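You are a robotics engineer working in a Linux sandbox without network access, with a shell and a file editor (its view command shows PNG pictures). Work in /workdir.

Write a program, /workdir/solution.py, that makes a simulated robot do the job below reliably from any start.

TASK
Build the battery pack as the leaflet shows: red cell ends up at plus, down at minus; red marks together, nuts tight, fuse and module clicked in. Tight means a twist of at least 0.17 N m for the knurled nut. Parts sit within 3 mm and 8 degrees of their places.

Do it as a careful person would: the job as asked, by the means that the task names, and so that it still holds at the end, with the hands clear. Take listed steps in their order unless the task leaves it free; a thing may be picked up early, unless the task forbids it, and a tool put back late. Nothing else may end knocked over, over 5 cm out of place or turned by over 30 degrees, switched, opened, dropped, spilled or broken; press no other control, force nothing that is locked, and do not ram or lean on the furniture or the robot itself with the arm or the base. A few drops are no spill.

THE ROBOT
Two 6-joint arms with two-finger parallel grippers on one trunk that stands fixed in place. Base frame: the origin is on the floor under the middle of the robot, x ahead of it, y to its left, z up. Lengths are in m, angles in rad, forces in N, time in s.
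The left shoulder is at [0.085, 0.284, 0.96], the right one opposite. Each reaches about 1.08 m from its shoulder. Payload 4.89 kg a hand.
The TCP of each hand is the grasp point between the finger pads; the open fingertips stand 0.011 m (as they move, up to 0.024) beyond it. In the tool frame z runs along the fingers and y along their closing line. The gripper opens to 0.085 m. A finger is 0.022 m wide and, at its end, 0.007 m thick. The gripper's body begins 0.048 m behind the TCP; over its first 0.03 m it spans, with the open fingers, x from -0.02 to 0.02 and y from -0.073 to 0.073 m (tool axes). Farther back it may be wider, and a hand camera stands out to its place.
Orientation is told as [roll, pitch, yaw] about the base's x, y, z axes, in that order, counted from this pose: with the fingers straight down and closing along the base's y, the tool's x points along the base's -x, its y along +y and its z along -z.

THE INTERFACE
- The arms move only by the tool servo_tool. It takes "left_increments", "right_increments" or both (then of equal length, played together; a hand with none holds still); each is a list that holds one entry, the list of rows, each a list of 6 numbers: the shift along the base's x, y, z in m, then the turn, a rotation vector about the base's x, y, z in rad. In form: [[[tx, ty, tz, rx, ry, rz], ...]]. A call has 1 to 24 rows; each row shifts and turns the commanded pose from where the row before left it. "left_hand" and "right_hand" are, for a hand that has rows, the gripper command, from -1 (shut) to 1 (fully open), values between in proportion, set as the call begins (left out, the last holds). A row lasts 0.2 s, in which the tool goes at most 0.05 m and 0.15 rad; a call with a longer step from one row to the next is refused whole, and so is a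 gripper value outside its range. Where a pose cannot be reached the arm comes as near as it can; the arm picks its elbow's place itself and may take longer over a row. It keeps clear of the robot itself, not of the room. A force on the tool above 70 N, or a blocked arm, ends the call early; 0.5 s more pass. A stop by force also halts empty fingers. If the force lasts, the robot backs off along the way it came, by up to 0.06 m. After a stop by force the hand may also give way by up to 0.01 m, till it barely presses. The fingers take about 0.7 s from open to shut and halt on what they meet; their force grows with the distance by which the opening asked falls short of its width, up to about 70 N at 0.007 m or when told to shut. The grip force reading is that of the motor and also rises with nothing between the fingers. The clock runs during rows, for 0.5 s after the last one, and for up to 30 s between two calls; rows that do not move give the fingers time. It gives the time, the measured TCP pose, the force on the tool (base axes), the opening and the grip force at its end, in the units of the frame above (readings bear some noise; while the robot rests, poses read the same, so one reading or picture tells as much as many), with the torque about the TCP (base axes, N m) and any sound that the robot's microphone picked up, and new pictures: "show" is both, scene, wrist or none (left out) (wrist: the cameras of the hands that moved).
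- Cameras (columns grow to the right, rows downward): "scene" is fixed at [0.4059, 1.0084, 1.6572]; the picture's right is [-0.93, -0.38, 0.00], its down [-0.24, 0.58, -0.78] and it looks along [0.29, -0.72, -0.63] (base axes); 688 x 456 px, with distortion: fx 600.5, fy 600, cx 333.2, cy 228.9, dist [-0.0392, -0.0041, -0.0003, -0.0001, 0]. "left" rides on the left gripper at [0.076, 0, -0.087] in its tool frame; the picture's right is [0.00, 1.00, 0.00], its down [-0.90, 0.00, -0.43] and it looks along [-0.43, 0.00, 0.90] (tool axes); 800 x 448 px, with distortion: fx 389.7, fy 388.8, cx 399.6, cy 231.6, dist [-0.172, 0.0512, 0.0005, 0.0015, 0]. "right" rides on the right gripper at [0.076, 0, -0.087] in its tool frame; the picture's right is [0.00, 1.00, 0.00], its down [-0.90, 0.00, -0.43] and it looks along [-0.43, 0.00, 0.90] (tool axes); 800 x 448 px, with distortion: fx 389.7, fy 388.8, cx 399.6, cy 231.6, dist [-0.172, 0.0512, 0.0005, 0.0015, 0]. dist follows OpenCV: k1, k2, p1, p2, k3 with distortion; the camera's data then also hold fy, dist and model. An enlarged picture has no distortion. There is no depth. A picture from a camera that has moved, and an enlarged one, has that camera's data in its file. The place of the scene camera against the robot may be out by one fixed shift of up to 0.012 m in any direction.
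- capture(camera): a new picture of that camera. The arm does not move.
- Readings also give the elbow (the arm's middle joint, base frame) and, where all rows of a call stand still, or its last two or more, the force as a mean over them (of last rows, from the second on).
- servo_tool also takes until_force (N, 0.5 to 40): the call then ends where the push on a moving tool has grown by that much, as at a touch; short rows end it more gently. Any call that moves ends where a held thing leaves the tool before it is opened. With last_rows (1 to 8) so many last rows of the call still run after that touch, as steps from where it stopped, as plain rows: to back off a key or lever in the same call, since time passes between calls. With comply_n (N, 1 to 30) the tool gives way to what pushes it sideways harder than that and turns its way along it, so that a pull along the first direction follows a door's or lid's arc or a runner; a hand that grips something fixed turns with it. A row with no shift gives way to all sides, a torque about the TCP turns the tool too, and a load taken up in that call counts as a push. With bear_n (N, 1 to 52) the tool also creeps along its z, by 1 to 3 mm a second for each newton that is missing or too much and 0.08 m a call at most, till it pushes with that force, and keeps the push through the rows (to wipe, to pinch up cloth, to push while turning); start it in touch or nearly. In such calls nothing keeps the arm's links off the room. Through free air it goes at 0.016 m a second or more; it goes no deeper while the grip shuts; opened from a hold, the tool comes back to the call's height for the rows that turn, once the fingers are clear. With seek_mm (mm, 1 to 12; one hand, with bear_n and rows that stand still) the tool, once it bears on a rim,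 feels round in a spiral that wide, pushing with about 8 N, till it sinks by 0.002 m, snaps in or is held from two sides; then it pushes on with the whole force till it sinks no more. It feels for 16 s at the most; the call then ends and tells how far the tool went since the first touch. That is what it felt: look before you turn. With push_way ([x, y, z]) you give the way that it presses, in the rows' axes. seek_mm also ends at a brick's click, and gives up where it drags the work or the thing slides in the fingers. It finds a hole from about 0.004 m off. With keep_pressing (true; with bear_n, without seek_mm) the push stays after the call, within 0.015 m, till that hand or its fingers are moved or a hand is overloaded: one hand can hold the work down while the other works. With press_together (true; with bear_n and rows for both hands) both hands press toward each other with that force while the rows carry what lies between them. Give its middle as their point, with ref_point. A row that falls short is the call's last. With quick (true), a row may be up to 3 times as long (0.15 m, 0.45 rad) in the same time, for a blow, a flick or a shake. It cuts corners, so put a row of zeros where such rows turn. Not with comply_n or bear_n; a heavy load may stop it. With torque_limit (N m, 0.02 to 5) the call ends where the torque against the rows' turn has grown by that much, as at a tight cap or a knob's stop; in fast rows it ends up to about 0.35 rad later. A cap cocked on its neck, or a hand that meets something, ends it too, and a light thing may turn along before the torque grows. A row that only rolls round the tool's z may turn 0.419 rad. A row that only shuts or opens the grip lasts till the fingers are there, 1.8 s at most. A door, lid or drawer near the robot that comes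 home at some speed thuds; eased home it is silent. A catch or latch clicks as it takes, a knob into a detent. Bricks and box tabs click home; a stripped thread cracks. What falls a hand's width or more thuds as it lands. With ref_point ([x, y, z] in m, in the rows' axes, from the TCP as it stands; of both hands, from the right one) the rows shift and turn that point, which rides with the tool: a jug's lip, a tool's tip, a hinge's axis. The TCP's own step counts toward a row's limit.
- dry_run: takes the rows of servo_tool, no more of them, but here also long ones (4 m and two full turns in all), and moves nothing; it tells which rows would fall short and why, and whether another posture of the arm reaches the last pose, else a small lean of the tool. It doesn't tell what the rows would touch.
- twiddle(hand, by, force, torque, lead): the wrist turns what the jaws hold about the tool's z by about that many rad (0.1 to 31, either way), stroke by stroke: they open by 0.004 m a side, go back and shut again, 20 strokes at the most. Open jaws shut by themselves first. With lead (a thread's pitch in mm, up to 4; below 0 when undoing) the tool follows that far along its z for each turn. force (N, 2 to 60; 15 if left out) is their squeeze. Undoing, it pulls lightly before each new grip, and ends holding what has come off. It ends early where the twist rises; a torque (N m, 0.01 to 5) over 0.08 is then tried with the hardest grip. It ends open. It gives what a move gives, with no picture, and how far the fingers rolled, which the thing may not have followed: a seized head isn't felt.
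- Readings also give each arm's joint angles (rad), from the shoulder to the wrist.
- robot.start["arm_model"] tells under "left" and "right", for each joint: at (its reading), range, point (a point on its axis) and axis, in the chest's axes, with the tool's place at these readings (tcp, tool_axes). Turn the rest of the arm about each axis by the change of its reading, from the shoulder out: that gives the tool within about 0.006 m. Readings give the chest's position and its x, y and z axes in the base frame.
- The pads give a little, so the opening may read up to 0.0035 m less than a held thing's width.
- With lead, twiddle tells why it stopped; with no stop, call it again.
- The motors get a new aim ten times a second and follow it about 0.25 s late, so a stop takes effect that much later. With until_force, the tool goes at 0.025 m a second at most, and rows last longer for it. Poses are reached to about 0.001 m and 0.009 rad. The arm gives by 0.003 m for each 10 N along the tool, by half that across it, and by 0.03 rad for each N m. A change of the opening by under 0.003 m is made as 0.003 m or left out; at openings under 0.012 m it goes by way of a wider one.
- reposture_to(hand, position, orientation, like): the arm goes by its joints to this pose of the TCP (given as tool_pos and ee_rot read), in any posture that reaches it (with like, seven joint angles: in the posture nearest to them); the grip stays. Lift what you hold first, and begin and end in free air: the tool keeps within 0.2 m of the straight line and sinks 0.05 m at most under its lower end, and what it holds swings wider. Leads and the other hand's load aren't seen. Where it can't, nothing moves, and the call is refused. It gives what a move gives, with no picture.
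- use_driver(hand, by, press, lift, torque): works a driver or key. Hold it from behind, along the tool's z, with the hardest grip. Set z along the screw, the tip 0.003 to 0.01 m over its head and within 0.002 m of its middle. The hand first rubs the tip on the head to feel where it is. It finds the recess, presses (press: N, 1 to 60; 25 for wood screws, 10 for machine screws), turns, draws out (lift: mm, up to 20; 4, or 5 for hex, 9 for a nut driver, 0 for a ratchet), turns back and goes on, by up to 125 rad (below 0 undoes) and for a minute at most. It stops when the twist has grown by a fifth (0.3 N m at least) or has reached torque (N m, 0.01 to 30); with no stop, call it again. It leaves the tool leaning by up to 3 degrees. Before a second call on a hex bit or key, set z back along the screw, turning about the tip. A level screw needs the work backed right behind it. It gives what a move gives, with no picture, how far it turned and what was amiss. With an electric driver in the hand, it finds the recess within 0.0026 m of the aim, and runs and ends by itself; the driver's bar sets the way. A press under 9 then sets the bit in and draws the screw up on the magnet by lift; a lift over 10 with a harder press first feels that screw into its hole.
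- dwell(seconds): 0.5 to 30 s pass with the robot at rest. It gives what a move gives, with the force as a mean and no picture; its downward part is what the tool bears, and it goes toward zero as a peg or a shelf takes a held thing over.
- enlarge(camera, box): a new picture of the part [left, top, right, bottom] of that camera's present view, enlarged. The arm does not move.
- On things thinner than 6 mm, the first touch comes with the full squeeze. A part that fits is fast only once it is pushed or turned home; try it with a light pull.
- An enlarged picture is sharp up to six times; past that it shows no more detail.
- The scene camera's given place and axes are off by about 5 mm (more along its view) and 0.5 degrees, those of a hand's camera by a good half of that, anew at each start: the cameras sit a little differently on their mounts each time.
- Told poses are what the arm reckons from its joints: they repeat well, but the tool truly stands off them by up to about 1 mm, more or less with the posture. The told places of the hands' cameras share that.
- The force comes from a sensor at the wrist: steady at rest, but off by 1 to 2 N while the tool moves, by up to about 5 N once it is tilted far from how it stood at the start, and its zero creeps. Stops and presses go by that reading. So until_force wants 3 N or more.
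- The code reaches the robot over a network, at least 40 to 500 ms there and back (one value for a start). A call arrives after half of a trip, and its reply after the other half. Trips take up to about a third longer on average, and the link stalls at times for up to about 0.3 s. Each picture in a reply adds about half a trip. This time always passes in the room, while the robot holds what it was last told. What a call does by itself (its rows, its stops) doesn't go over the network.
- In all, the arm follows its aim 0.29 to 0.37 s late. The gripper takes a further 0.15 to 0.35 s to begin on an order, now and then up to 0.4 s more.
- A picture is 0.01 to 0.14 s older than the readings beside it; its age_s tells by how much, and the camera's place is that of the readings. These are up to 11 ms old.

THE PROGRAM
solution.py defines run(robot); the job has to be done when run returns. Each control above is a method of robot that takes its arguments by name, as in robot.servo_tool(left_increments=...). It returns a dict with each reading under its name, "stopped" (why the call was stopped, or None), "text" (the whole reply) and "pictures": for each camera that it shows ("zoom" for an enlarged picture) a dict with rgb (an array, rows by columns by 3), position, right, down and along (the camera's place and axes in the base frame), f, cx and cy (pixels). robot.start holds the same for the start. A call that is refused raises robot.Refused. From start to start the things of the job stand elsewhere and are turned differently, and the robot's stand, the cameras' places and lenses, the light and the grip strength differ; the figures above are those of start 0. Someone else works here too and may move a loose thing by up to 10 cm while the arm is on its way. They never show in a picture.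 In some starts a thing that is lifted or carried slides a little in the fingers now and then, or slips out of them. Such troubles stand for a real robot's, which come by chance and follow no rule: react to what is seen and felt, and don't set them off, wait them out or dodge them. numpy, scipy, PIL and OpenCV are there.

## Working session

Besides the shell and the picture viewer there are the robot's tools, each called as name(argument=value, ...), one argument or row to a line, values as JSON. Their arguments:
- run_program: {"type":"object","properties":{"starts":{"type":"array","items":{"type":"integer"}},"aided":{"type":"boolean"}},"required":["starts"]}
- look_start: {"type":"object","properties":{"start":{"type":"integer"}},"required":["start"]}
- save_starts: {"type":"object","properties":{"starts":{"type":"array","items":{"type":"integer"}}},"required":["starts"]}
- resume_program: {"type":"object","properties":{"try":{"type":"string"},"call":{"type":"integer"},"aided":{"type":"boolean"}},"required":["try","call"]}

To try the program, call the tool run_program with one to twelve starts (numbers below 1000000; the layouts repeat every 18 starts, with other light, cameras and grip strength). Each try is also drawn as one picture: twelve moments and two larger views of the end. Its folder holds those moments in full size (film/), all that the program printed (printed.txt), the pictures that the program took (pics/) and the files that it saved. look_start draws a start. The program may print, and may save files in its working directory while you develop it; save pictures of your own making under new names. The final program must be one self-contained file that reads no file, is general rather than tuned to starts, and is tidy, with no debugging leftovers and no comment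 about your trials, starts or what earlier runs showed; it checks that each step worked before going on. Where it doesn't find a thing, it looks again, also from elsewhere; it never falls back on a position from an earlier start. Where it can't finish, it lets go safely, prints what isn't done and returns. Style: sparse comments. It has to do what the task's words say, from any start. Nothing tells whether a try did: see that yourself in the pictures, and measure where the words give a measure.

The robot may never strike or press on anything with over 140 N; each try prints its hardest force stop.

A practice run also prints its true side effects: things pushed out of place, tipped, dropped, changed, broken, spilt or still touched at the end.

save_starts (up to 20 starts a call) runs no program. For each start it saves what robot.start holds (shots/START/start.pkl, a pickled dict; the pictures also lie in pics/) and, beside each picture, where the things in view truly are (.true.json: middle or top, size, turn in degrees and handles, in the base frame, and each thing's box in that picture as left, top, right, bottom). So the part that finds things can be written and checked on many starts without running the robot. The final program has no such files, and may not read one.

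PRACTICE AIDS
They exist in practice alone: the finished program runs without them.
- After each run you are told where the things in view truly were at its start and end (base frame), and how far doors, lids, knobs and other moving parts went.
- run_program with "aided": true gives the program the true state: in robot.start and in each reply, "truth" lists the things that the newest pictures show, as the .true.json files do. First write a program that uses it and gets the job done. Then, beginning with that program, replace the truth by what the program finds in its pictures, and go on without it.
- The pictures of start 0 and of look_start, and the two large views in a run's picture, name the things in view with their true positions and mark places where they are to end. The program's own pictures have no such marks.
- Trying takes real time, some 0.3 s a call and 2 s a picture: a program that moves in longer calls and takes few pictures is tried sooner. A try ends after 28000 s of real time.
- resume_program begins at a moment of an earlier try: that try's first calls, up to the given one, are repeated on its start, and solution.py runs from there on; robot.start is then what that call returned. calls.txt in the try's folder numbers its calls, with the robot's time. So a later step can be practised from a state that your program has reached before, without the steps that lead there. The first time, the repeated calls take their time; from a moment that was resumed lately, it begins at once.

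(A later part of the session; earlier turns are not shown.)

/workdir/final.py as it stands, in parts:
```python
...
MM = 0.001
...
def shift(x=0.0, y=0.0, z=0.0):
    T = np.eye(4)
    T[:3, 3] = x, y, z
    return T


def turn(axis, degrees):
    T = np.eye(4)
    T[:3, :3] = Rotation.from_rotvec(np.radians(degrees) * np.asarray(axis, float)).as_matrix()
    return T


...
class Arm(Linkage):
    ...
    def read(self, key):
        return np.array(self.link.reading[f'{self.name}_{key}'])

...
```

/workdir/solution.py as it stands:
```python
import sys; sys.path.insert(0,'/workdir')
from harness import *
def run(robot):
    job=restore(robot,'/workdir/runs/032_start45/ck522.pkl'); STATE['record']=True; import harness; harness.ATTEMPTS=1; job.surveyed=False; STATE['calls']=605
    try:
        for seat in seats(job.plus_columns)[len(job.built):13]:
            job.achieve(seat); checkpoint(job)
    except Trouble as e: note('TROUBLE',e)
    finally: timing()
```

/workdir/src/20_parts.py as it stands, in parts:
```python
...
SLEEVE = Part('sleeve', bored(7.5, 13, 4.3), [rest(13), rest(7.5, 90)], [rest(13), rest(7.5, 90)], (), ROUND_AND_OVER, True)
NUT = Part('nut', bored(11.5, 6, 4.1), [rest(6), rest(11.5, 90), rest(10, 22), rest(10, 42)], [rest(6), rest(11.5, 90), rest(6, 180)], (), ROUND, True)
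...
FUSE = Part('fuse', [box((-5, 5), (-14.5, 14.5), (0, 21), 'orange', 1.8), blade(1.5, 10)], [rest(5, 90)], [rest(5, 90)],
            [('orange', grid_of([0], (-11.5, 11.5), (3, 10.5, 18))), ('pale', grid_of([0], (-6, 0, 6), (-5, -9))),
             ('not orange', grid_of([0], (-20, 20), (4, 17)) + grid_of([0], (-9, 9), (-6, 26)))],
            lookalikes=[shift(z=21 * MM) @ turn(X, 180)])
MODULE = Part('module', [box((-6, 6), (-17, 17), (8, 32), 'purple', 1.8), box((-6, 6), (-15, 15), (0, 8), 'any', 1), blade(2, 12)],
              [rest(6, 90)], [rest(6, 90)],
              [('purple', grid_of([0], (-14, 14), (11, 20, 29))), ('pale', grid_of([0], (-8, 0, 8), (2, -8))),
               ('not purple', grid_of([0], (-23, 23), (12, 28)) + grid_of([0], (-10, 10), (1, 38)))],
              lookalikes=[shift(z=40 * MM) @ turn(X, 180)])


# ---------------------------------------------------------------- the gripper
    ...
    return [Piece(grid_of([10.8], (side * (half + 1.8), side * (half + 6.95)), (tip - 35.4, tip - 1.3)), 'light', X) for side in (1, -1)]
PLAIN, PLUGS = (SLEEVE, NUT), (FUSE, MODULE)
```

```bash
cd /workdir && cat src/30_vision.py src/38_reach.py; head -5 src/25_holds.py; cat build.py
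```

```text
# ---------------------------------------------------------------- pictures and model fitting

CONTRAST = {name: np.array(weights, np.float32) for name, weights in {
    'light': (.33, .33, .33), 'dark': (-.33, -.33, -.33), 'red': (.8, -.6, -.2), 'green': (-.7, 1, -.3),
    'blue': (-.9, 0, .9), 'yellow': (.4, .4, -.8), 'orange': (.8, -.2, -.6), 'purple': (.3, -.9, .6)}.items()}


class View:
    def __init__(self, picture, correction=np.eye(4), blockers=()):
        self.rgb = np.ascontiguousarray(picture['rgb'])
        self.told = frame(picture['position'], picture['right'], picture['along'])
        self.pose = self.told @ correction
        self.focal = np.array([picture['f'], picture.get('fy', picture['f'])])
        self.middle = np.array([picture['cx'], picture['cy']])
        self.dist = np.array(picture.get('dist', np.zeros(5)), float)
        self.size = np.array(self.rgb.shape[1::-1])
        self.blockers = list(blockers)
        self.smooth = cv2.GaussianBlur(self.rgb.astype(np.float32), (0, 0), 0.8)
        self.maps = {}

    @property
    def eye(self):
        return self.pose[:3, 3]

    def project(self, points, pose=None):
        local = apply(inverse(self.pose if pose is None else pose), points)
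        depth = np.maximum(local[..., 2], 1e-3)
        x, y = local[..., 0] / depth, local[..., 1] / depth
        k1, k2, p1, p2, k3 = self.dist
        r2 = np.minimum(x * x + y * y, 4.0)
        gain = 1 + r2 * (k1 + r2 * (k2 + r2 * k3))
        return self.middle + self.focal * np.stack([x * gain + 2 * p1 * x * y + p2 * (r2 + 2 * x * x),
                                                    y * gain + 2 * p2 * x * y + p1 * (r2 + 2 * y * y)], -1)

    def ray(self, pixel):
        wanted = (np.asarray(pixel, float) - self.middle) / self.focal
        xy = wanted
        for _ in range(12):
            r2 = xy @ xy
            xy = wanted / (1 + r2 * (self.dist[0] + r2 * self.dist[1]))
        return unit(self.pose[:3, :3] @ np.r_[xy, 1])

    def on_level(self, pixel, z):
        ray = self.ray(pixel)
        return self.eye + ray * (z - self.eye[2]) / min(ray[2], -1e-3)

    def inside(self, pixels, border=2):
        return ((pixels >= border) & (pixels <= self.size - 1 - border)).all(-1)

    def pixel_size(self, point):
        return max((point - self.eye) @ self.pose[:3, 2], 1e-3) / self.focal[0]

    def shows(self, points, others=()):
        seen = self.inside(self.project(points))
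        for pieces, pose in [*self.blockers, *others]:
            back = inverse(pose)
            seen &= ~hidden(pieces, apply(back, self.eye), apply(back, points))
        return seen


def sample(image, pixels):
    flat = pixels.reshape(-1, 2).astype(np.float32)
    count = len(flat)
    flat = np.resize(flat, (-(-count // 512), 512, 2))
    values = cv2.remap(image, flat, None, cv2.INTER_LINEAR, borderMode=cv2.BORDER_REPLICATE)
    return values.reshape(-1, *image.shape[2:])[:count].reshape(*pixels.shape[:-1], *image.shape[2:])


def hidden(pieces, eye, points):
    out = np.zeros(len(points), bool)
    rays = points - eye
    rays /= np.linalg.norm(rays, axis=1, keepdims=True)
    for piece in pieces:
        if piece.planes is not None:
            to = piece.centre - eye
            near = ~out & (to @ to - (rays @ to) ** 2 < piece.radius ** 2)
            if near.any():
                out[near] = piece.hides(eye, points[near])
    return out


def outline(pieces, pose, view, others=()):
    """Visible contour points of a model in its own frame, with image normals and the piece of each."""
    eye = apply(inverse(pose), view.eye)
    scale = view.pixel_size(pose[:3, 3])
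    found = []
    for index, piece in enumerate(pieces):
        if piece.colour is None or piece.facing is not None and unit(eye - piece.centre) @ piece.facing < 0.2:
            continue
        pixels = view.project(apply(pose, piece.points))
        ring = cv2.convexHull(pixels.astype(np.float32), returnPoints=False)[:, 0]
        after = np.roll(ring, -1)
        edges = pixels[after] - pixels[ring]
        lengths = np.linalg.norm(edges, axis=1) + 1e-9
        ends = np.cumsum(lengths)
        count = int(np.clip(ends[-1] * scale / (2 * MM), 12, 70))
        at = (np.arange(count) + 0.5) * ends[-1] / count
        k = np.searchsorted(ends, at)
        share = (1 - (ends[k] - at) / lengths[k])[:, None]
        points = piece.points[ring[k]] * (1 - share) + piece.points[after[k]] * share
        normals = np.c_[edges[k, 1], -edges[k, 0]] / lengths[k, None]
        normals *= np.sign(((pixels[ring[k]] - pixels.mean(0)) * normals).sum(1, keepdims=True))
        found.append(np.c_[points, normals, np.full(count, index)])
    if not found:
        return np.zeros((0, 3)), np.zeros((0, 2)), np.zeros(0, int)
    found = np.vstack(found)
    found = found[view.shows(apply(pose, found[:, :3]), [(pieces, pose), *others])]
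    return found[:, :3], found[:, 3:5], found[:, 5].astype(int)


def match(pieces, pose, view, reach, others=()):
    """Looks across the model's contours for the picture's edges, up to reach (m) away."""
    points, normals, index = outline(pieces, pose, view, others)
    if not len(points):
        return points, normals, np.zeros((0, 2)), np.zeros(0), index
    pixels = view.project(apply(pose, points))
    span = max(reach / view.pixel_size(pose[:3, 3]), 2.0)
    step = max(0.5, span / 14)
    steps = np.arange(-int(span / step) - 2, int(span / step) + 3) * step
    along = normals[:, ::-1] * [1, -1]
    lines = pixels[:, None] + normals[:, None] * steps[:, None]
    profile = sum(sample(view.smooth, lines + side * along[:, None]) for side in (-1.5, 0, 1.5)) / 3
    fall = (profile[:, :-2] - profile[:, 2:]) / (2 * step) ** 0.5
    strength = np.linalg.norm(fall, axis=2) / 1.7
    for i in np.unique(index):
        if pieces[i].colour in CONTRAST:
            mine = index == i
            strength[mine] = np.sqrt(np.maximum(fall[mine] @ CONTRAST[pieces[i].colour], 0) * strength[mine])
    inner = strength[:, 1:-1]
    peak = (inner >= strength[:, :-2]) & (inner >= strength[:, 2:])
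    best = (peak * np.sqrt(inner) * np.exp(-0.7 * (steps[2:-2] / span) ** 2)).argmax(1) + 1
    rows = np.arange(len(best))
    before, top, after = (strength[rows, best + k] for k in (-1, 0, 1))
    offset = steps[best + 1] + step * np.clip((before - after) / np.minimum(2 * (before - 2 * top + after), -1e-6), -.5, .5)
    weight = np.clip((top - 1.5) / 4, 0, 1) * peak[rows, best - 1]
    return points, normals, pixels + normals * offset[:, None], weight, index


def misses(pose, view, found, camera=None):
    points, normals, edges = found[:3]
    return ((view.project(apply(pose, points), camera) - edges) * normals).sum(1) * view.pixel_size(pose[:3, 3])


def improved(errors, weight, state, softs, noise):
    """One robust Gauss-Newton step. The state is in units of its own doubt."""
    error, ones = errors(state), np.eye(len(state))
    slope = np.stack([(errors(state + 1e-3 * e) - error) / 1e-3 for e in ones], 1)
    change = 0 * state
    for soft in softs:
        w = weight / (1 + ((error + slope @ change) / soft) ** 2) ** 2 / (noise + soft) ** 2
        change = -np.linalg.solve(slope.T * w @ slope + ones, slope.T * w @ error + state)
    return state + change


def fit(pieces, guess, views, spread, reach=4 * MM, axes=np.eye(3), others=()):
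    """Refines a pose on the pictures' edges. spread: its doubt along and about the axes (mm, degrees).

    Gives the pose and the share of the contour that the pictures bear out."""
    basis = np.kron(np.eye(2), axes) * np.r_[np.array(spread[:3]) * MM, np.radians(spread[3:])]
    state = np.zeros(6)
    fine = max((0.3 if len(views) == 1 else 0.5) * MM, 0.8 * np.mean([view.pixel_size(guess[:3, 3]) for view in views]))
    for width in np.geomspace(max(reach, 2 * fine), 2 * fine, 5):
        pose = nudge(guess, basis @ state)
        found = [match(pieces, pose, view, width, others) for view in views]
        weight = np.concatenate([f[3] for f in found])
        if weight.sum() < 6:
            return guess, 0.0

        def errors(s):
            moved = nudge(guess, basis @ s)
            return np.concatenate([misses(moved, view, f) for view, f in zip(views, found)])

        state = improved(errors, weight, state, np.geomspace(0.6 * width, max(0.15 * width, fine / 2), 6), 4 * fine)
    return nudge(guess, basis @ state), float(np.mean(weight * (np.abs(errors(state)) < fine * 1.3)))


# ---------------------------------------------------------------- reach and clearance

UPPER_ARM, FOREARM, WRIST_SIDE, WRIST_DROP, HAND_LENGTH = 0.425, 0.392, 0.134, 0.1, 0.242
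JOINT_RANGE = np.array([[-2.967, -1.658, 0.035, -1.152, -2.967, -3.054], [2.967, 1.955, 2.862, 4.765, 2.967, 3.054]])
LINK_RADIUS, ROLL_END = 0.058, 2.8
BALL = np.array([unit(np.array(way, float)) for way in itertools.product((-1, 0, 1), repeat=3) if any(way)])


def pointing(position, yaw=0, lean=0):
    return shift(*position) @ turn(Z, yaw) @ turn(Y, 180 - lean)


def dot(a, b):
    return (a * b).sum(-1)


class Linkage:
    """The kinematics of one arm, elbow up. Takes stacks of poses and of joint angles."""

    def __init__(self, name):
        self.name = name
        self.side = 1 if name == 'left' else -1
        self.bias = np.zeros(3)

    @property
    def base(self):
        return np.array([0.06, 0.42 * self.side, 0.96]) + self.bias

    @staticmethod
    def plane(swing):
        cos, sin = np.cos(swing), np.sin(swing)
        return np.stack([cos, sin, 0 * cos], -1), np.stack([-sin, cos, 0 * cos], -1)

    def solve(self, poses):
        """The joint angles, and a cost that grows toward the arm's limits and is infinite beyond them."""
        way = poses[..., :3, 2]
        wrist = poses[..., :3, 3] - HAND_LENGTH * way - self.base
        swing = np.arctan2(wrist[..., 1], wrist[..., 0])
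        swing = swing + self.side * np.arcsin(WRIST_SIDE / np.maximum(np.hypot(wrist[..., 0], wrist[..., 1]), WRIST_SIDE))
        ahead, aside = self.plane(swing)
        bend = np.arcsin(np.clip(self.side * dot(way, aside), -1, 1))
        pitch = np.arctan2(-dot(way, ahead), -way[..., 2])
        link = np.cos(pitch)[..., None] * ahead - np.sin(pitch)[..., None] * Z
        end = wrist - WRIST_DROP * link
        span = np.linalg.norm(np.stack([dot(end, ahead), end[..., 2]]), axis=0)
        elbow = np.arccos(np.clip((span ** 2 - UPPER_ARM ** 2 - FOREARM ** 2) / (2 * UPPER_ARM * FOREARM), -1, 1))
        shoulder = np.arctan2(dot(end, ahead), end[..., 2]) - np.arctan2(FOREARM * np.sin(elbow), UPPER_ARM + FOREARM * np.cos(elbow))
        roll = np.arctan2(self.side * dot(np.cross(link, poses[..., :3, 0]), way), -dot(link, poses[..., :3, 0]))
        joints = np.stack([-self.side * swing, shoulder, elbow, shoulder + elbow - pitch, bend + np.pi / 2, roll], -1)
        slack = UPPER_ARM + FOREARM - span
        room = np.minimum(joints - JOINT_RANGE[0], JOINT_RANGE[1] - joints)[..., [0, 1, 3, 4, 5]].min(-1)
        good = (slack > 0.003) & (room > 0.06) & (np.abs(bend) < 1.3)
        return joints, np.where(good, 0.008 / np.maximum(slack, 1e-3) + 0.04 / np.maximum(room, 1e-3) + 0.02 * roll ** 2, np.inf)

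    def chain(self, joints):
        """The tool's pose, and the middles of balls that cover the forearm and the wrist."""
        swing, shoulder, elbow, wrist, bend, roll = np.moveaxis(joints[..., None], -2, 0)
        ahead, aside = self.plane(-self.side * swing[..., 0])
        pitch = shoulder + elbow - wrist
        start = self.base + UPPER_ARM * (np.sin(shoulder) * ahead + np.cos(shoulder) * Z)
        end = start + FOREARM * (np.sin(shoulder + elbow) * ahead + np.cos(shoulder + elbow) * Z)
        link = np.cos(pitch) * ahead - np.sin(pitch) * Z
        way = -np.sin(bend) * (np.sin(pitch) * ahead + np.cos(pitch) * Z) - self.side * np.cos(bend) * aside
        corner = end - self.side * WRIST_SIDE * aside
        hub = corner + WRIST_DROP * link
        x = -np.cos(roll) * link + self.side * np.sin(roll) * np.cross(way, link)
        poses = np.tile(np.eye(4), (*joints.shape[:-1], 1, 1))
        poses[..., :3, :] = np.stack([x, np.cross(way, x), way, hub + HAND_LENGTH * way], -1)
        balls = [end + share * (start - end) for share in (0, 0.25, 0.5)] + [(end + corner) / 2, corner, hub, hub + 0.05 * way]
        return poses, np.stack(balls, -2)

    def within_reach(self, pose):
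        for _ in range(60):
            if self.solve(pose)[1] < 1:
                break
            pose = shift(*0.006 * unit((self.base - pose[:3, 3]) * [1, 1, 0])) @ pose
        return pose


def skin(balls):
    return (balls[..., None, :] + LINK_RADIUS * BALL).reshape(-1, 3)


ROOM = [box((BENCH[0][0], 400), (-800, 800), (-60, TABLE)), box(*BOARD, (TABLE, MAT)), box((BENCH[0][1], 400), (-800, 800), (TABLE, 300)),
        box((BENCH[0][0], 400), (640, 800), (TABLE, 300)), box((BENCH[0][0], 400), (-800, -700), (TABLE, 300))]
UNSEEN = [box(*BENCH, (TABLE, 60))]
TIGHT, ROOMY, WIDE = 1, 3, 14


class Terrain:
    """The heights of everything on the bench, on a millimetre grid, widened by a margin."""

    def __init__(self, pack, things):
        self.corner = pack[:2, 3] - (0.35, 0.75)
        heights = np.full((700, 1500), pack[2, 3] - 0.1, np.float32)
        solids = [apply(pose, piece.points) for pieces, pose in [(ROOM, pack), *things] for piece in pieces if piece.planes is not None]
        for points in sorted(solids, key=lambda points: points[:, 2].max()):
            spots = np.rint((points[:, :2] - self.corner)[:, ::-1] / MM * 16).astype(np.int32)
            cv2.fillConvexPoly(heights, cv2.convexHull(spots), float(points[:, 2].max()), shift=4)
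        self.maps = {margin: cv2.dilate(heights, cv2.getStructuringElement(cv2.MORPH_ELLIPSE, (2 * margin + 1,) * 2))
                     for margin in (TIGHT, ROOMY, WIDE)}

    def height(self, points, margin):
        spots = np.clip(((points[..., :2] - self.corner) / MM + 0.5).astype(int), 0, (699, 1499))
        return self.maps[margin][spots[..., 0], spots[..., 1]]

    def rise(self, points, margin):
        """How far the points must go up to be clear; below zero, how far they may come down."""
        return float((self.height(points, margin) - points[:, 2]).max())


@functools.cache
def hand_cloud(opening, shut_to):
    boxes = gripper_boxes(opening * MM, shut_to * MM)
"""src/*.py -> final.py (notes stripped); with argument 'go' also -> solution.py"""
import ast, glob, sys, shutil, builtins
text=''.join(open(f).read() for f in sorted(glob.glob('/workdir/src/[0-9]*.py')))
drop=set()
for n in ast.walk(ast.parse(text)):
    if isinstance(n,ast.Expr) and isinstance(n.value,ast.Call) and getattr(n.value.func,'id','')=='note':
        drop|=set(range(n.lineno,n.end_lineno+1))
text=''.join(l for i,l in enumerate(text.splitlines(True),1) if i not in drop)
tree=ast.parse(text)
open('/workdir/final.py','w').write(text)
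loads={n.id for n in ast.walk(tree) if isinstance(n,ast.Name) and isinstance(n.ctx,ast.Load)}|{n.attr for n in ast.walk(tree) if isinstance(n,ast.Attribute) and isinstance(n.ctx,ast.Load)}
stores={n.id for n in ast.walk(tree) if isinstance(n,ast.Name) and isinstance(n.ctx,ast.Store)}|{n.name for n in ast.walk(tree) if isinstance(n,(ast.FunctionDef,ast.ClassDef,ast.ExceptHandler)) and n.name}|{a.arg for n in ast.walk(tree) if isinstance(n,ast.arguments) for a in n.args+n.kwonlyargs+[x for x in (n.vararg,n.kwarg) if x]}|{(a.asname or a.name) for n in ast.walk(tree) if isinstance(n,(ast.Import,ast.ImportFrom)) for a in n.names}
names={n.id for n in ast.walk(tree) if isinstance(n,ast.Name) and isinstance(n.ctx,ast.Load)}
print('undefined:',names-stores-set(dir(builtins)))
print('never used:',stores-loads-{'_','run','__init__','again'})
for f in ast.walk(tree):
    if isinstance(f,ast.FunctionDef):
        l={n.id for n in ast.walk(f) if isinstance(n,ast.Name) and isinstance(n.ctx,ast.Load)}
        s={n.id for n in ast.walk(f) if isinstance(n,ast.Name) and isinstance(n.ctx,ast.Store)}|{a.arg for a in f.args.args}
        if s-l-{'_','self'}: print('unused in',f.name,s-l-{'_','self'})
print(len(text.splitlines()),'lines; longest',max(map(len,text.splitlines())))
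if sys.argv[1:]==['go']: shutil.copy('/workdir/final.py','/workdir/solution.py')
```

```bash
cd /workdir && cat src/35_find.py
```

```text
# ---------------------------------------------------------------- finding things

HUES = {'red': (-2, 13, 0.42), 'orange': (24, 13, 0.5), 'yellow': (53, 14, 0.47), 'green': (135, 36, 0.26),
        'blue': (222, 16, 0.55), 'purple': (268, 26, 0.27)}


def ramp(values, middle, width):
    return np.clip((values - middle) / width + 0.5, 0, 1)


def colour_map(view, colour):
    if colour not in view.maps:
        if colour == 'any colour':
            result = np.max([colour_map(view, hue) for hue in HUES], 0)
        elif colour == 'cell':
            result = cv2.morphologyEx(np.maximum(colour_map(view, 'green'), colour_map(view, 'red')), cv2.MORPH_CLOSE, np.ones((7, 7)))
        else:
            hue, saturation, value = cv2.split(cv2.cvtColor(view.smooth / 255, cv2.COLOR_RGB2HSV))
            if colour in HUES:
                middle, half, least = HUES[colour]
                result = ramp(-np.abs((hue - middle + 180) % 360 - 180), -half, 6) * ramp(saturation, least, 0.14) * ramp(value, 0.14, 0.08)
            elif colour == 'dark':
                result = ramp(-value, -0.45, 0.15) * ramp(-saturation * value, -0.13, 0.06)
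            else:
                result = ramp(value, 0.5, 0.25) * ramp(-saturation, -0.16 if colour == 'pale' else -0.25, 0.1)
            result = np.rint(255 * result).astype(np.uint8)
        view.maps[colour] = result
    return view.maps[colour]


def colour_at(view, colour, pixels):
    if colour.startswith('not '):
        return 1 - colour_at(view, colour[4:], pixels)
    return sample(colour_map(view, colour), pixels) / 255


def uncovered(view, things, margin=3):
    """1 where the picture shows none of these things, nor the fingers."""
    free = np.ones(view.rgb.shape[:2], np.uint8)
    for pieces, pose in [*view.blockers, *things]:
        for piece in pieces:
            points = apply(pose, piece.points)
            points = points[(points - view.eye) @ view.pose[:3, 2] > 0.01]
            if piece.planes is not None and len(points) > 2:
                cv2.fillConvexPoly(free, cv2.convexHull(np.clip(view.project(points), -4000, 4000).astype(np.int32)), 0)
    return cv2.erode(free, np.ones((2 * margin + 1,) * 2, np.uint8))


def level_at(pack, point):
    x, y, _ = np.moveaxis(apply(inverse(pack), point) / MM, -1, 0)
    on_board = (x > BOARD[0][0]) & (x < BOARD[0][1]) & (y > BOARD[1][0]) & (y < BOARD[1][1])
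    return pack[2, 3] + np.where(on_board, MAT, TABLE) * MM


class Survey:
    """Pictures of a stretch of the bench, laid over each other on a level grid."""

    def __init__(self, views, ground, step, known=()):
        self.views, self.ground, self.step = views, ground, step
        self.across = unit(ground[1, 0] - ground[0, 0]), unit(ground[0, 1] - ground[0, 0])
        self.free = [uncovered(view, known) for view in views]
        self.layers = {}

    @classmethod
    def over(cls, views, pack, xs, ys, step, known=()):
        x, y = np.meshgrid(np.arange(*xs, step), np.arange(*ys, step), indexing='ij')
        ground = apply(pack, np.stack([x, y, 0 * x], -1))
        ground[..., 2] = level_at(pack, ground)
        return cls(views, ground, step, known)

    def sights(self, height):
        """For each picture the spots that it shows at this height, their pixels and their weights."""
        if height not in self.layers:
            points = self.ground + Z * height
            self.layers[height] = []
            for view, free in zip(self.views, self.free):
                pixels = view.project(points).astype(np.float32)
                shown = view.inside(pixels) & (sample(free, pixels) > 0)
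                to = points[shown] - view.eye
                self.layers[height].append((view, shown, pixels[shown], ((to[:, 2] ** 2 / (to ** 2).sum(1)) ** 2).astype(np.float32)))
        return self.layers[height]

    def blend(self, height, read, least_weight):
        total, weights = np.zeros((2, *self.ground.shape[:2]), np.float32)
        for view, shown, pixels, weight in self.sights(height):
            if len(pixels):
                total[shown] += read(view, pixels) * weight
                weights[shown] += weight
        return total / (weights + least_weight)

    def layer(self, colour, height):
        height = round(height / (4 * MM)) * 4 * MM
        if (colour, height) not in self.layers:
            self.layers[colour, height] = self.blend(height, lambda view, pixels: colour_at(view, colour, pixels), 0.02)
        return self.layers[colour, height]

    def proposals(self, part, count):
        """The likeliest poses of a coloured part, the best for each spot and way of lying."""
        found = []
        for lie in part.rests:
            upright = abs(lie[2, 2]) > 0.9
            first = apply(lie, part.probes[0][1])
            spots = np.argwhere(ndimage.maximum_filter(self.layer(part.probes[0][0], first[:, 2].mean()) > 0.4,
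                                                       2 * int(np.hypot(*first.T[:2]).min() / self.step) + 5))
            if not len(spots):
                continue
            yaws = [0] if part.round and upright else range(0, 360, 6 if part.radius > 0.05 else 12)
            scores = np.ones((len(yaws), len(spots)))
            for row, yaw in zip(scores, yaws):
                for colour, points in part.probes:
                    total = 0
                    for point in apply(turn(Z, yaw) @ lie, points):
                        at = np.clip(spots + np.rint([point @ way / self.step for way in self.across]).astype(int), 0, np.array(self.ground.shape[:2]) - 1)
                        total = total + self.layer(colour, point[2])[at[:, 0], at[:, 1]]
                    row *= 0.1 + 0.9 * total / len(points)
            best = scores.max(0) ** (2 / len(part.probes))
            for _ in range(count):
                k = best.argmax()
                if best[k] < 0.3:
                    break
                found.append((best[k], shift(*self.ground[tuple(spots[k])]) @ turn(Z, yaws[scores[:, k].argmax()]) @ lie))
                best[np.linalg.norm(spots - spots[k], axis=1) * self.step < max(0.5 * part.radius, 0.016)] = 0
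        return sorted(found, key=lambda entry: -entry[0])

    def oddities(self, count):
        """Spots with sharp, curved edges that no known thing accounts for, in each picture that shows them."""
        energy = {}
        for view, free in zip(self.views, self.free):
            picture = np.log(view.smooth + 60)
            sharp = picture - cv2.GaussianBlur(picture, (0, 0), 3)
            du, dv = (np.clip(cv2.Sobel(sharp, -1, *order) / 8, -0.04, 0.04) * free[..., None] for order in ((1, 0), (0, 1)))
            width = 5 * MM / view.pixel_size(view.on_level(view.middle, self.ground[0, 0, 2]))
            uu, uv, vv = (cv2.GaussianBlur((a * b).mean(2), (0, 0), width) for a, b in ((du, du), (du, dv), (dv, dv)))
            energy[view] = np.maximum((uu + vv) / 2 - np.hypot((uu - vv) / 2, uv), 0) ** 0.25
        odd = np.max([self.blend(height * MM, lambda view, pixels: sample(energy[view], pixels), 0.1) for height in (8, 20)], 0)
        odd = ndimage.gaussian_filter(100 * odd ** 2, 3 * MM / self.step)
        peaks = np.argwhere((odd == ndimage.maximum_filter(odd, int(20 * MM / self.step))) & (odd > 0.1))
        peaks = sorted(peaks, key=lambda at: -odd[tuple(at)])[:count]
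        return [(odd[tuple(at)], self.ground[tuple(at)]) for at in peaks]


def best_views(views, point, count, others=()):
    near = point + np.array([[0, 0, 0], [8, 8, 0], [8, -8, 0], [-8, 8, 0], [-8, -8, 0]]) * MM
    worth = [view.shows(near, others).mean() ** 2 * unit(view.eye - point)[2] / view.pixel_size(point) for view in views]
    return [views[k] for k in np.argsort(worth)[::-1][:count] if worth[k] > 0.3 * max(worth) > 0]


def coloured(part, pose, views, others=()):
    """The share of the part's coloured contour that has the right colour on its inner side."""
    shares = {}
    for view in views:
        points, normals, index = outline(part.pieces, pose, view, others)
        for i in np.unique(index):
            if part.pieces[i].colour in HUES:
                pixels = view.project(apply(pose, points[index == i])) - normals[index == i] * 2 * MM / view.pixel_size(pose[:3, 3])
                shares.setdefault(part.pieces[i].colour, []).extend(colour_at(view, part.pieces[i].colour, pixels))
    return np.mean([np.mean(values) for values in shares.values()]) if shares else 0.0


def nearby(things, point, reach=0.16):
    return [(pieces, pose) for pieces, pose in things if np.linalg.norm(pose[:3, 3] - point) < reach or pieces is FITTINGS.pieces]


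def likeness(part, pose, quality, views, others):
    return np.sqrt(quality * coloured(part, pose, views, others)) if part.probes else quality


def search(part, guess, views, rises, others):
    """The best fit near a guess that may be off by a centimetre, by some turn and by these heights: (likeness, pose)."""
    def shown(pose):
        return sum(len(outline(part.pieces, pose, view, others)[0]) for view in views) + 1

    def support(fits):
        return max(quality * shown(pose) for pose, quality in fits)

    spread = 3, 3, 3 if len(views) > 1 else 1, 3, 3, 5
    offsets = np.array(grid_of(np.arange(-9, 9.1), np.arange(-9, 9.1), rises)) * MM
    yaws = [0] if part.round and abs(guess[2, 2]) > 0.99 else np.arange(-4, 5) * (0.025 if part.radius > 0.05 else 0.06)
    scanned = [scan(part.pieces, nudge(guess, np.r_[np.zeros(5), yaw]), views, offsets, others) for yaw in yaws]
    fits = [fit(part.pieces, start, views, spread, reach * MM, others=others)
            for start, reach in ((guess, 4.5), (max(scanned, key=lambda entry: entry[0])[1], 2.5))]
    for other in part.lookalikes:
        turned = [fit(part.pieces, pose @ other, views, spread, 2 * MM, others=others) for pose, _ in fits]
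        if support(turned) > 1.12 * support(fits):
            fits = turned
    most = max(shown(pose) for pose, _ in fits)
    return max(((likeness(part, pose, quality * shown(pose) / most, views, others), pose) for pose, quality in fits), key=lambda entry: entry[0])


def tipped(part, worth, pose, views, others):
    """Improves a middling find by tipping it, for a part that leans on something: (likeness, pose)."""
    offsets = np.array(grid_of(np.arange(-9, 9.1), np.arange(-9, 9.1), (-4, 0, 4, 8))) * MM
    while 0.3 < worth < 0.65:
        guesses = [scan(part.pieces, nudge(pose, np.r_[0, 0, 0, 0.16 * np.cos(way), 0.16 * np.sin(way), 0]), views, offsets, others)
                   for way in np.arange(8) * np.pi / 4]
        fits = [fit(part.pieces, guess, views, (3, 3, 3, 5, 5, 5), 3 * MM, others=others)
                for _, guess in sorted(guesses, key=lambda entry: -entry[0])[:3]]
        better, leaning = max(((likeness(part, *entry, views, others), entry[0]) for entry in fits), key=lambda entry: entry[0])
        if better < worth + 0.05:
            break
        worth, pose = better, leaning
    return worth, pose


def is_known(part, pose, known):
    return any(pieces is part.pieces and distance(pose, other) < 0.014 for pieces, other in known)


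def recognise(part, survey, count, known=()):
    """Up to count poses of a coloured part that the pictures bear out, besides the known ones."""
    tried = []
    for _, guess in survey.proposals(part, count + 3 + sum(pieces is part.pieces for pieces, _ in known)):
        if is_known(part, guess, known) or any(worth > 0.6 and overlap(part, guess, part, pose) for worth, pose in tried):
            continue
        others = nearby(known, guess[:3, 3])
        views = best_views(survey.views, guess[:3, 3], 3, others)
        if views:
            worth, pose = tipped(part, *search(part, guess, views, (-10, -5, 0, 5, 10), others), views, others)
            if max(view.shows(apply(pose, part.cloud[::5]), others).mean() for view in views) > 0.5:
                tried.append((worth, pose))
    kept = []
    for worth, pose in sorted(tried, key=lambda entry: -entry[0]):
        if worth > 0.45 and not is_known(part, pose, known) and not any(overlap(part, pose, part, other) for _, other in kept):
            kept.append((worth, pose))
    return kept[:count]


def overlap(part, pose, other, other_pose, depth=1.2 * MM):
    if distance(pose, other_pose) > part.radius + other.radius:
        return False
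    points = apply(inverse(other_pose) @ pose, np.vstack([part.cloud, part.cloud * 0.5]))
    return distance(pose, other_pose) < 0.012 or any(piece.planes is not None and piece.gap(points).min() < -depth for piece in other.pieces)


def edge_field(view, point):
    """For each pixel the cosine and sine of twice its edge's direction; zero where there is no edge."""
    width = max(round(0.7 * MM / view.pixel_size(point)), 1)
    if width not in view.maps:
        picture = cv2.GaussianBlur(view.smooth, (0, 0), 0.8 * np.sqrt(width ** 2 - 0.99))
        du, dv = (cv2.Sobel(picture, -1, *order) * width / 8 for order in ((1, 0), (0, 1)))
        uu, uv, vv = ((a * b).mean(2) for a, b in ((du, du), (du, dv), (dv, dv)))
        usual = cv2.blur(uu + vv, (6 * width + 1,) * 2)
        view.maps[width] = np.dstack([uu - vv, 2 * uv]) / (0.5 * (uu + vv) + usual + 8)[..., None]
    return view.maps[width]


def scan(pieces, guess, views, offsets, others=()):
    """The offset of the guess at which its contours lie best on the pictures' edges: (score, pose)."""
    scores, count = np.zeros(len(offsets)), 20
    for view in views:
        points, normals, _ = outline(pieces, guess, view, others)
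        if len(points):
            moves = view.project(guess[:3, 3] + offsets) - view.project(guess[:3, 3])
            field = sample(edge_field(view, guess[:3, 3]), view.project(apply(guess, points)) + moves[:, None])
            scores += field[..., 0] @ (normals[:, 0] ** 2 - normals[:, 1] ** 2) + field[..., 1] @ (2 * normals[:, 0] * normals[:, 1])
            count += len(points)
    return scores.max() / count, shift(*offsets[scores.argmax()]) @ guess


def colourless(part, pose, views):
    points = apply(pose, part.cloud)
    return 1 - np.mean([colour_at(view, 'any colour', view.project(points)).mean() for view in views])


def identify(ground, views, others=(), parts=PLAIN):
    """Which of the plain round parts lies at this spot, and how: (quality, part, pose)."""
    tried = [(0.0, NUT, shift(*ground))]
    for part in parts if views else ():
        for lie in part.rests:
            tilt = angle(lie[:3, 2], Z)
            yaws = [0] if tilt < 1 else range(90, 270, 15) if tilt > 89 else range(0, 360, 30)
            across = np.arange(-1, 1.01, 0.125) * max(10 * MM, 1.1 * lie[2, 3] if tilt < 89 else part.radius)
            offsets = np.array(grid_of(across, across, np.array((-2, 1, 4) if tilt > 89 else (0, 2) if tilt < 1 else (-7, -3, 1, 5)) * MM))
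            scanned = [scan(part.pieces, shift(*ground) @ turn(Z, yaw) @ lie, views, offsets, others) for yaw in yaws]
            for _, guess in sorted(scanned, key=lambda entry: -entry[0])[:2]:
                pose, quality = fit(part.pieces, guess, views, (3, 3, 3, 10, 10, 10), 2.5 * MM, others=others)
                edges = max(scan(part.pieces, pose, views, np.zeros((1, 3)), others)[0], 0)
                tried.append((np.sqrt(quality * edges) * min(1.4 * colourless(part, pose, views), 1), part, pose))
    return max(tried, key=lambda entry: entry[0])


def track(pieces, guess, views, spread, axes=np.eye(3), others=()):
    """Like fit, after a search along the first two axes, as wide as one and a half times their spread."""
    offsets = np.array(grid_of(*[np.linspace(-1.5, 1.5, 2 * int(min(4 * s, 12)) + 1) * s * MM for s in spread[:2]], [0])) @ axes.T
    return fit(pieces, scan(pieces, guess, views, offsets, others)[1], views, spread, 1.8 * MM, axes, others)


def in_fingers(part, tool, grasp, view, others=(), cant=1.5):
    """The pose of a held part, which may have slid, swung or canted between the pads, and the quality of that fit."""
    axes, spread = tool[:3, :3], (1.5, 0.6, 1.5, 1.5, 2, 1)
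    tries = [track(part.pieces, tool @ turn(X, a) @ grasp, [view], (0.8, *spread[1:]), axes, others) for a in np.arange(-cant, cant + 1, 1.5)]
    steady, quality = max(tries, key=lambda entry: entry[1] - 4.5 / cant * np.linalg.norm(between(tool @ grasp, entry[0])[3:]))
    offsets = np.array(grid_of(np.arange(-10, 10.1, 0.4), (-0.4, 0, 0.4), [0])) * MM @ axes.T
    guesses = [scan(part.pieces, tool @ shift(z=slid * MM) @ turn(Y, tilt) @ inverse(tool) @ steady, [view], offsets, others)
               for slid in np.arange(-3, 10, 1.5) for tilt in (-25, -18, -12, -8, -4.5, -2, 0, 2, 4.5, 8, 12, 18, 25)]
    fits = [fit(part.pieces, guess, [view], spread, 1.5 * MM, axes, others) for _, guess in sorted(guesses, key=lambda entry: -entry[0])[:8]]
    slid = max(fits, key=lambda entry: entry[1] - 8 * distance(entry[0], steady))
    return slid if slid[1] > quality + 0.12 else (steady, quality)


def edge_on(tool, grasp, view):
    """Like in_fingers for a guard held by its faces. Its own hand's camera cannot tell a slide in its plane."""
    normal = Y * np.sign(grasp[1, 0])
    square = frame(grasp[:3, 3] * (1, 0, 1), normal, np.cross(normal, grasp[:3, 1]))
    return track(GUARD.pieces[:1], tool @ square, [view], (0, 1.2, 0, 0.5, 0, 0.5), tool[:3, :3])


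def face_on(guess, view):
    """The pose of a guard that may have slid or swung in its own plane, and the quality of that fit."""
    sheet, axes = GUARD.pieces[:1], guess[:3, :3]
    offsets = np.array(grid_of([0], np.arange(-14, 14.1, 0.7), np.arange(-14, 14.1))) * MM @ axes.T
    guesses = [scan(sheet, guess @ turn(X, swing), [view], offsets) for swing in np.arange(-15, 15.1, 1.5)]
    starts = [guess] + [pose for _, pose in sorted(guesses, key=lambda entry: -entry[0])[:3]]
    return max((fit(sheet, start, [view], (0.2, 3, 3, 3, 0.2, 0.2), 2 * MM, axes) for start in starts), key=lambda entry: entry[1])


def calibrate(views, pack, opening):
    """The camera's offset from its told place, from pictures of the holder and the fingers: (offset, holder pose, quality)."""
    prior = np.r_[np.full(3, 3 * MM), np.full(3, 0.006), np.full(3, 0.02), 0.0002, 0.0002, 0.05, np.tile([0.0005] * 3 + [0.002] * 3, len(views))]
    strips, tools = finger_strips(opening), [view.blockers[0][1] for view in views]
    views, bare = ([copy.copy(view) for view in views] for _ in range(2))
    for view in bare:
        view.blockers = []

    def unpack(s):
        steps = (s * prior).reshape(-1, 6)
        pose = nudge(pack, steps[1])
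        return nudge(np.eye(4), steps[0]), pose, [nudge(pose, step) for step in steps[2:]]

    state = np.zeros(len(prior))
    holders = [fit(HOLDER.pieces, pack, [view], (6, 6, 4, 0.5, 0.5, 3), 8 * MM)[0] for view in views]
    for reach in (1.5 * MM, 1.0 * MM, 0.8 * MM):
        found = [match(HOLDER.pieces, pose, view, reach) for pose, view in zip(holders, views)]
        for tool, view in zip(tools, bare) if state.any() else ():
            found.append(match(strips, fit(strips, tool, [view], (2, 2, 2, 0.5, 0.5, 0.5), 2.5 * MM)[0], view, 0.8 * MM))

        def errors(s):
            offset, _, poses = unpack(s)
            return np.concatenate([misses(pose, view, f, view.told @ offset) for pose, view, f in zip(poses + tools, views * 2, found)])

        state = improved(errors, np.concatenate([f[3] for f in found]), state, np.geomspace(12 * MM, 0.4 * MM, 10), 0.3 * MM)
        offset, pose, holders = unpack(state)
        for view in views + bare:
            view.pose = view.told @ offset
    return offset, pose, float(np.mean(np.abs(errors(state)) < 0.5 * MM))


def best_calibration(views, pack, opening):
    """Calibrates from several heights of the holder, and again from the best outcome while that improves."""
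    best = np.eye(4), pack, -1.0
    while True:
        tries = [calibrate(views, raised(best[1], height * MM), opening) for height in (-8, -4, 0, 4, 8)]
        found = max(tries, key=lambda entry: entry[2])
        if found[2] < best[2] + 0.01:
            return max(found, best, key=lambda entry: entry[2])
        best = found


def plus_marks(pack, views):
    """The two columns of pockets whose mark has a cross bar."""
    def bar(y):
        points = apply(pack, np.array([(-5, y, 0), (5, y, 0)]) * MM)
        values = [sample(view.smooth, view.project(points)).mean(1)[view.shows(points, [(HOLDER.pieces, pack)])] for view in views]
        return np.median(np.concatenate(values))

    return sorted(COLUMNS, key=bar)[2:]
```

```bash
cd /workdir && python3 - <<'E'
p='src/25_holds.py'; s=open(p).read()
print(repr(s[:120]))
s=s.replace("PLAIN, PLUGS = (SLEEVE, NUT), (FUSE, MODULE)\n","")
open(p,'w').write(s)
p='src/20_parts.py'; s=open(p).read()
if 'PLAIN, PLUGS' not in s:
    s=s.replace("              lookalikes=[shift(z=40 * MM) @ turn(X, 180)])\n","              lookalikes=[shift(z=40 * MM) @ turn(X, 180)])\nPLAIN, PLUGS = (SLEEVE, NUT), (FUSE, MODULE)\n")
else:
    s=s.replace("PLAIN, PLUGS = (SLEEVE, NUT), (FUSE, MODULE)\n","")
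    s=s.replace("              lookalikes=[shift(z=40 * MM) @ turn(X, 180)])\n","              lookalikes=[shift(z=40 * MM) @ turn(X, 180)])\nPLAIN, PLUGS = (SLEEVE, NUT), (FUSE, MODULE)\n")
open(p,'w').write(s)
p='src/35_find.py'; s=open(p).read()
s=s.replace("for row, yaw in zip(scores, yaws):","for row, yaw in enumerate(yaws):").replace("row *= 0.1 + 0.9 * total / len(points)","scores[row] *= 0.1 + 0.9 * total / len(points)")
open(p,'w').write(s)
E
python3 build.py go && grep -n -B3 -A3 "PLAIN, PLUGS" solution.py; grep -n -A4 "def finger_strips" solution.py | tail -3; sed -n '/def finger_strips/,/def hand_cloud/p' solution.py; python3 -c "import solution"; grep -n "note\|show(" solution.py; python3 -m pyflakes solution.py 2>&1 | head
```

```text
'\n\n@functools.cache\ndef hand_cloud(opening, shut_to):\n    boxes = gripper_boxes(opening * MM, shut_to * MM)\n    points = '
undefined: set()
never used: set()
2146 lines; longest 155
268-              [('purple', grid_of([0], (-14, 14), (11, 20, 29))), ('pale', grid_of([0], (-8, 0, 8), (2, -8))),
269-               ('not purple', grid_of([0], (-23, 23), (12, 28)) + grid_of([0], (-10, 10), (1, 38)))],
270-              lookalikes=[shift(z=40 * MM) @ turn(X, 180)])
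271:PLAIN, PLUGS = (SLEEVE, NUT), (FUSE, MODULE)
272-
273-
274-# ---------------------------------------------------------------- the gripper
306-    half, tip = opening / MM / 2, fingertip(opening) / MM
307-    return [Piece(grid_of([10.8], (side * (half + 1.8), side * (half + 6.95)), (tip - 35.4, tip - 1.3)), 'light', X) for side in (1, -1)]
308-
def finger_strips(opening):
    """The grey flanks of the fingertips, which face the hand's camera."""
    half, tip = opening / MM / 2, fingertip(opening) / MM
    return [Piece(grid_of([10.8], (side * (half + 1.8), side * (half + 6.95)), (tip - 35.4, tip - 1.3)), 'light', X) for side in (1, -1)]


@functools.cache
def hand_cloud(opening, shut_to):
python3.13: No module named pyflakes
```

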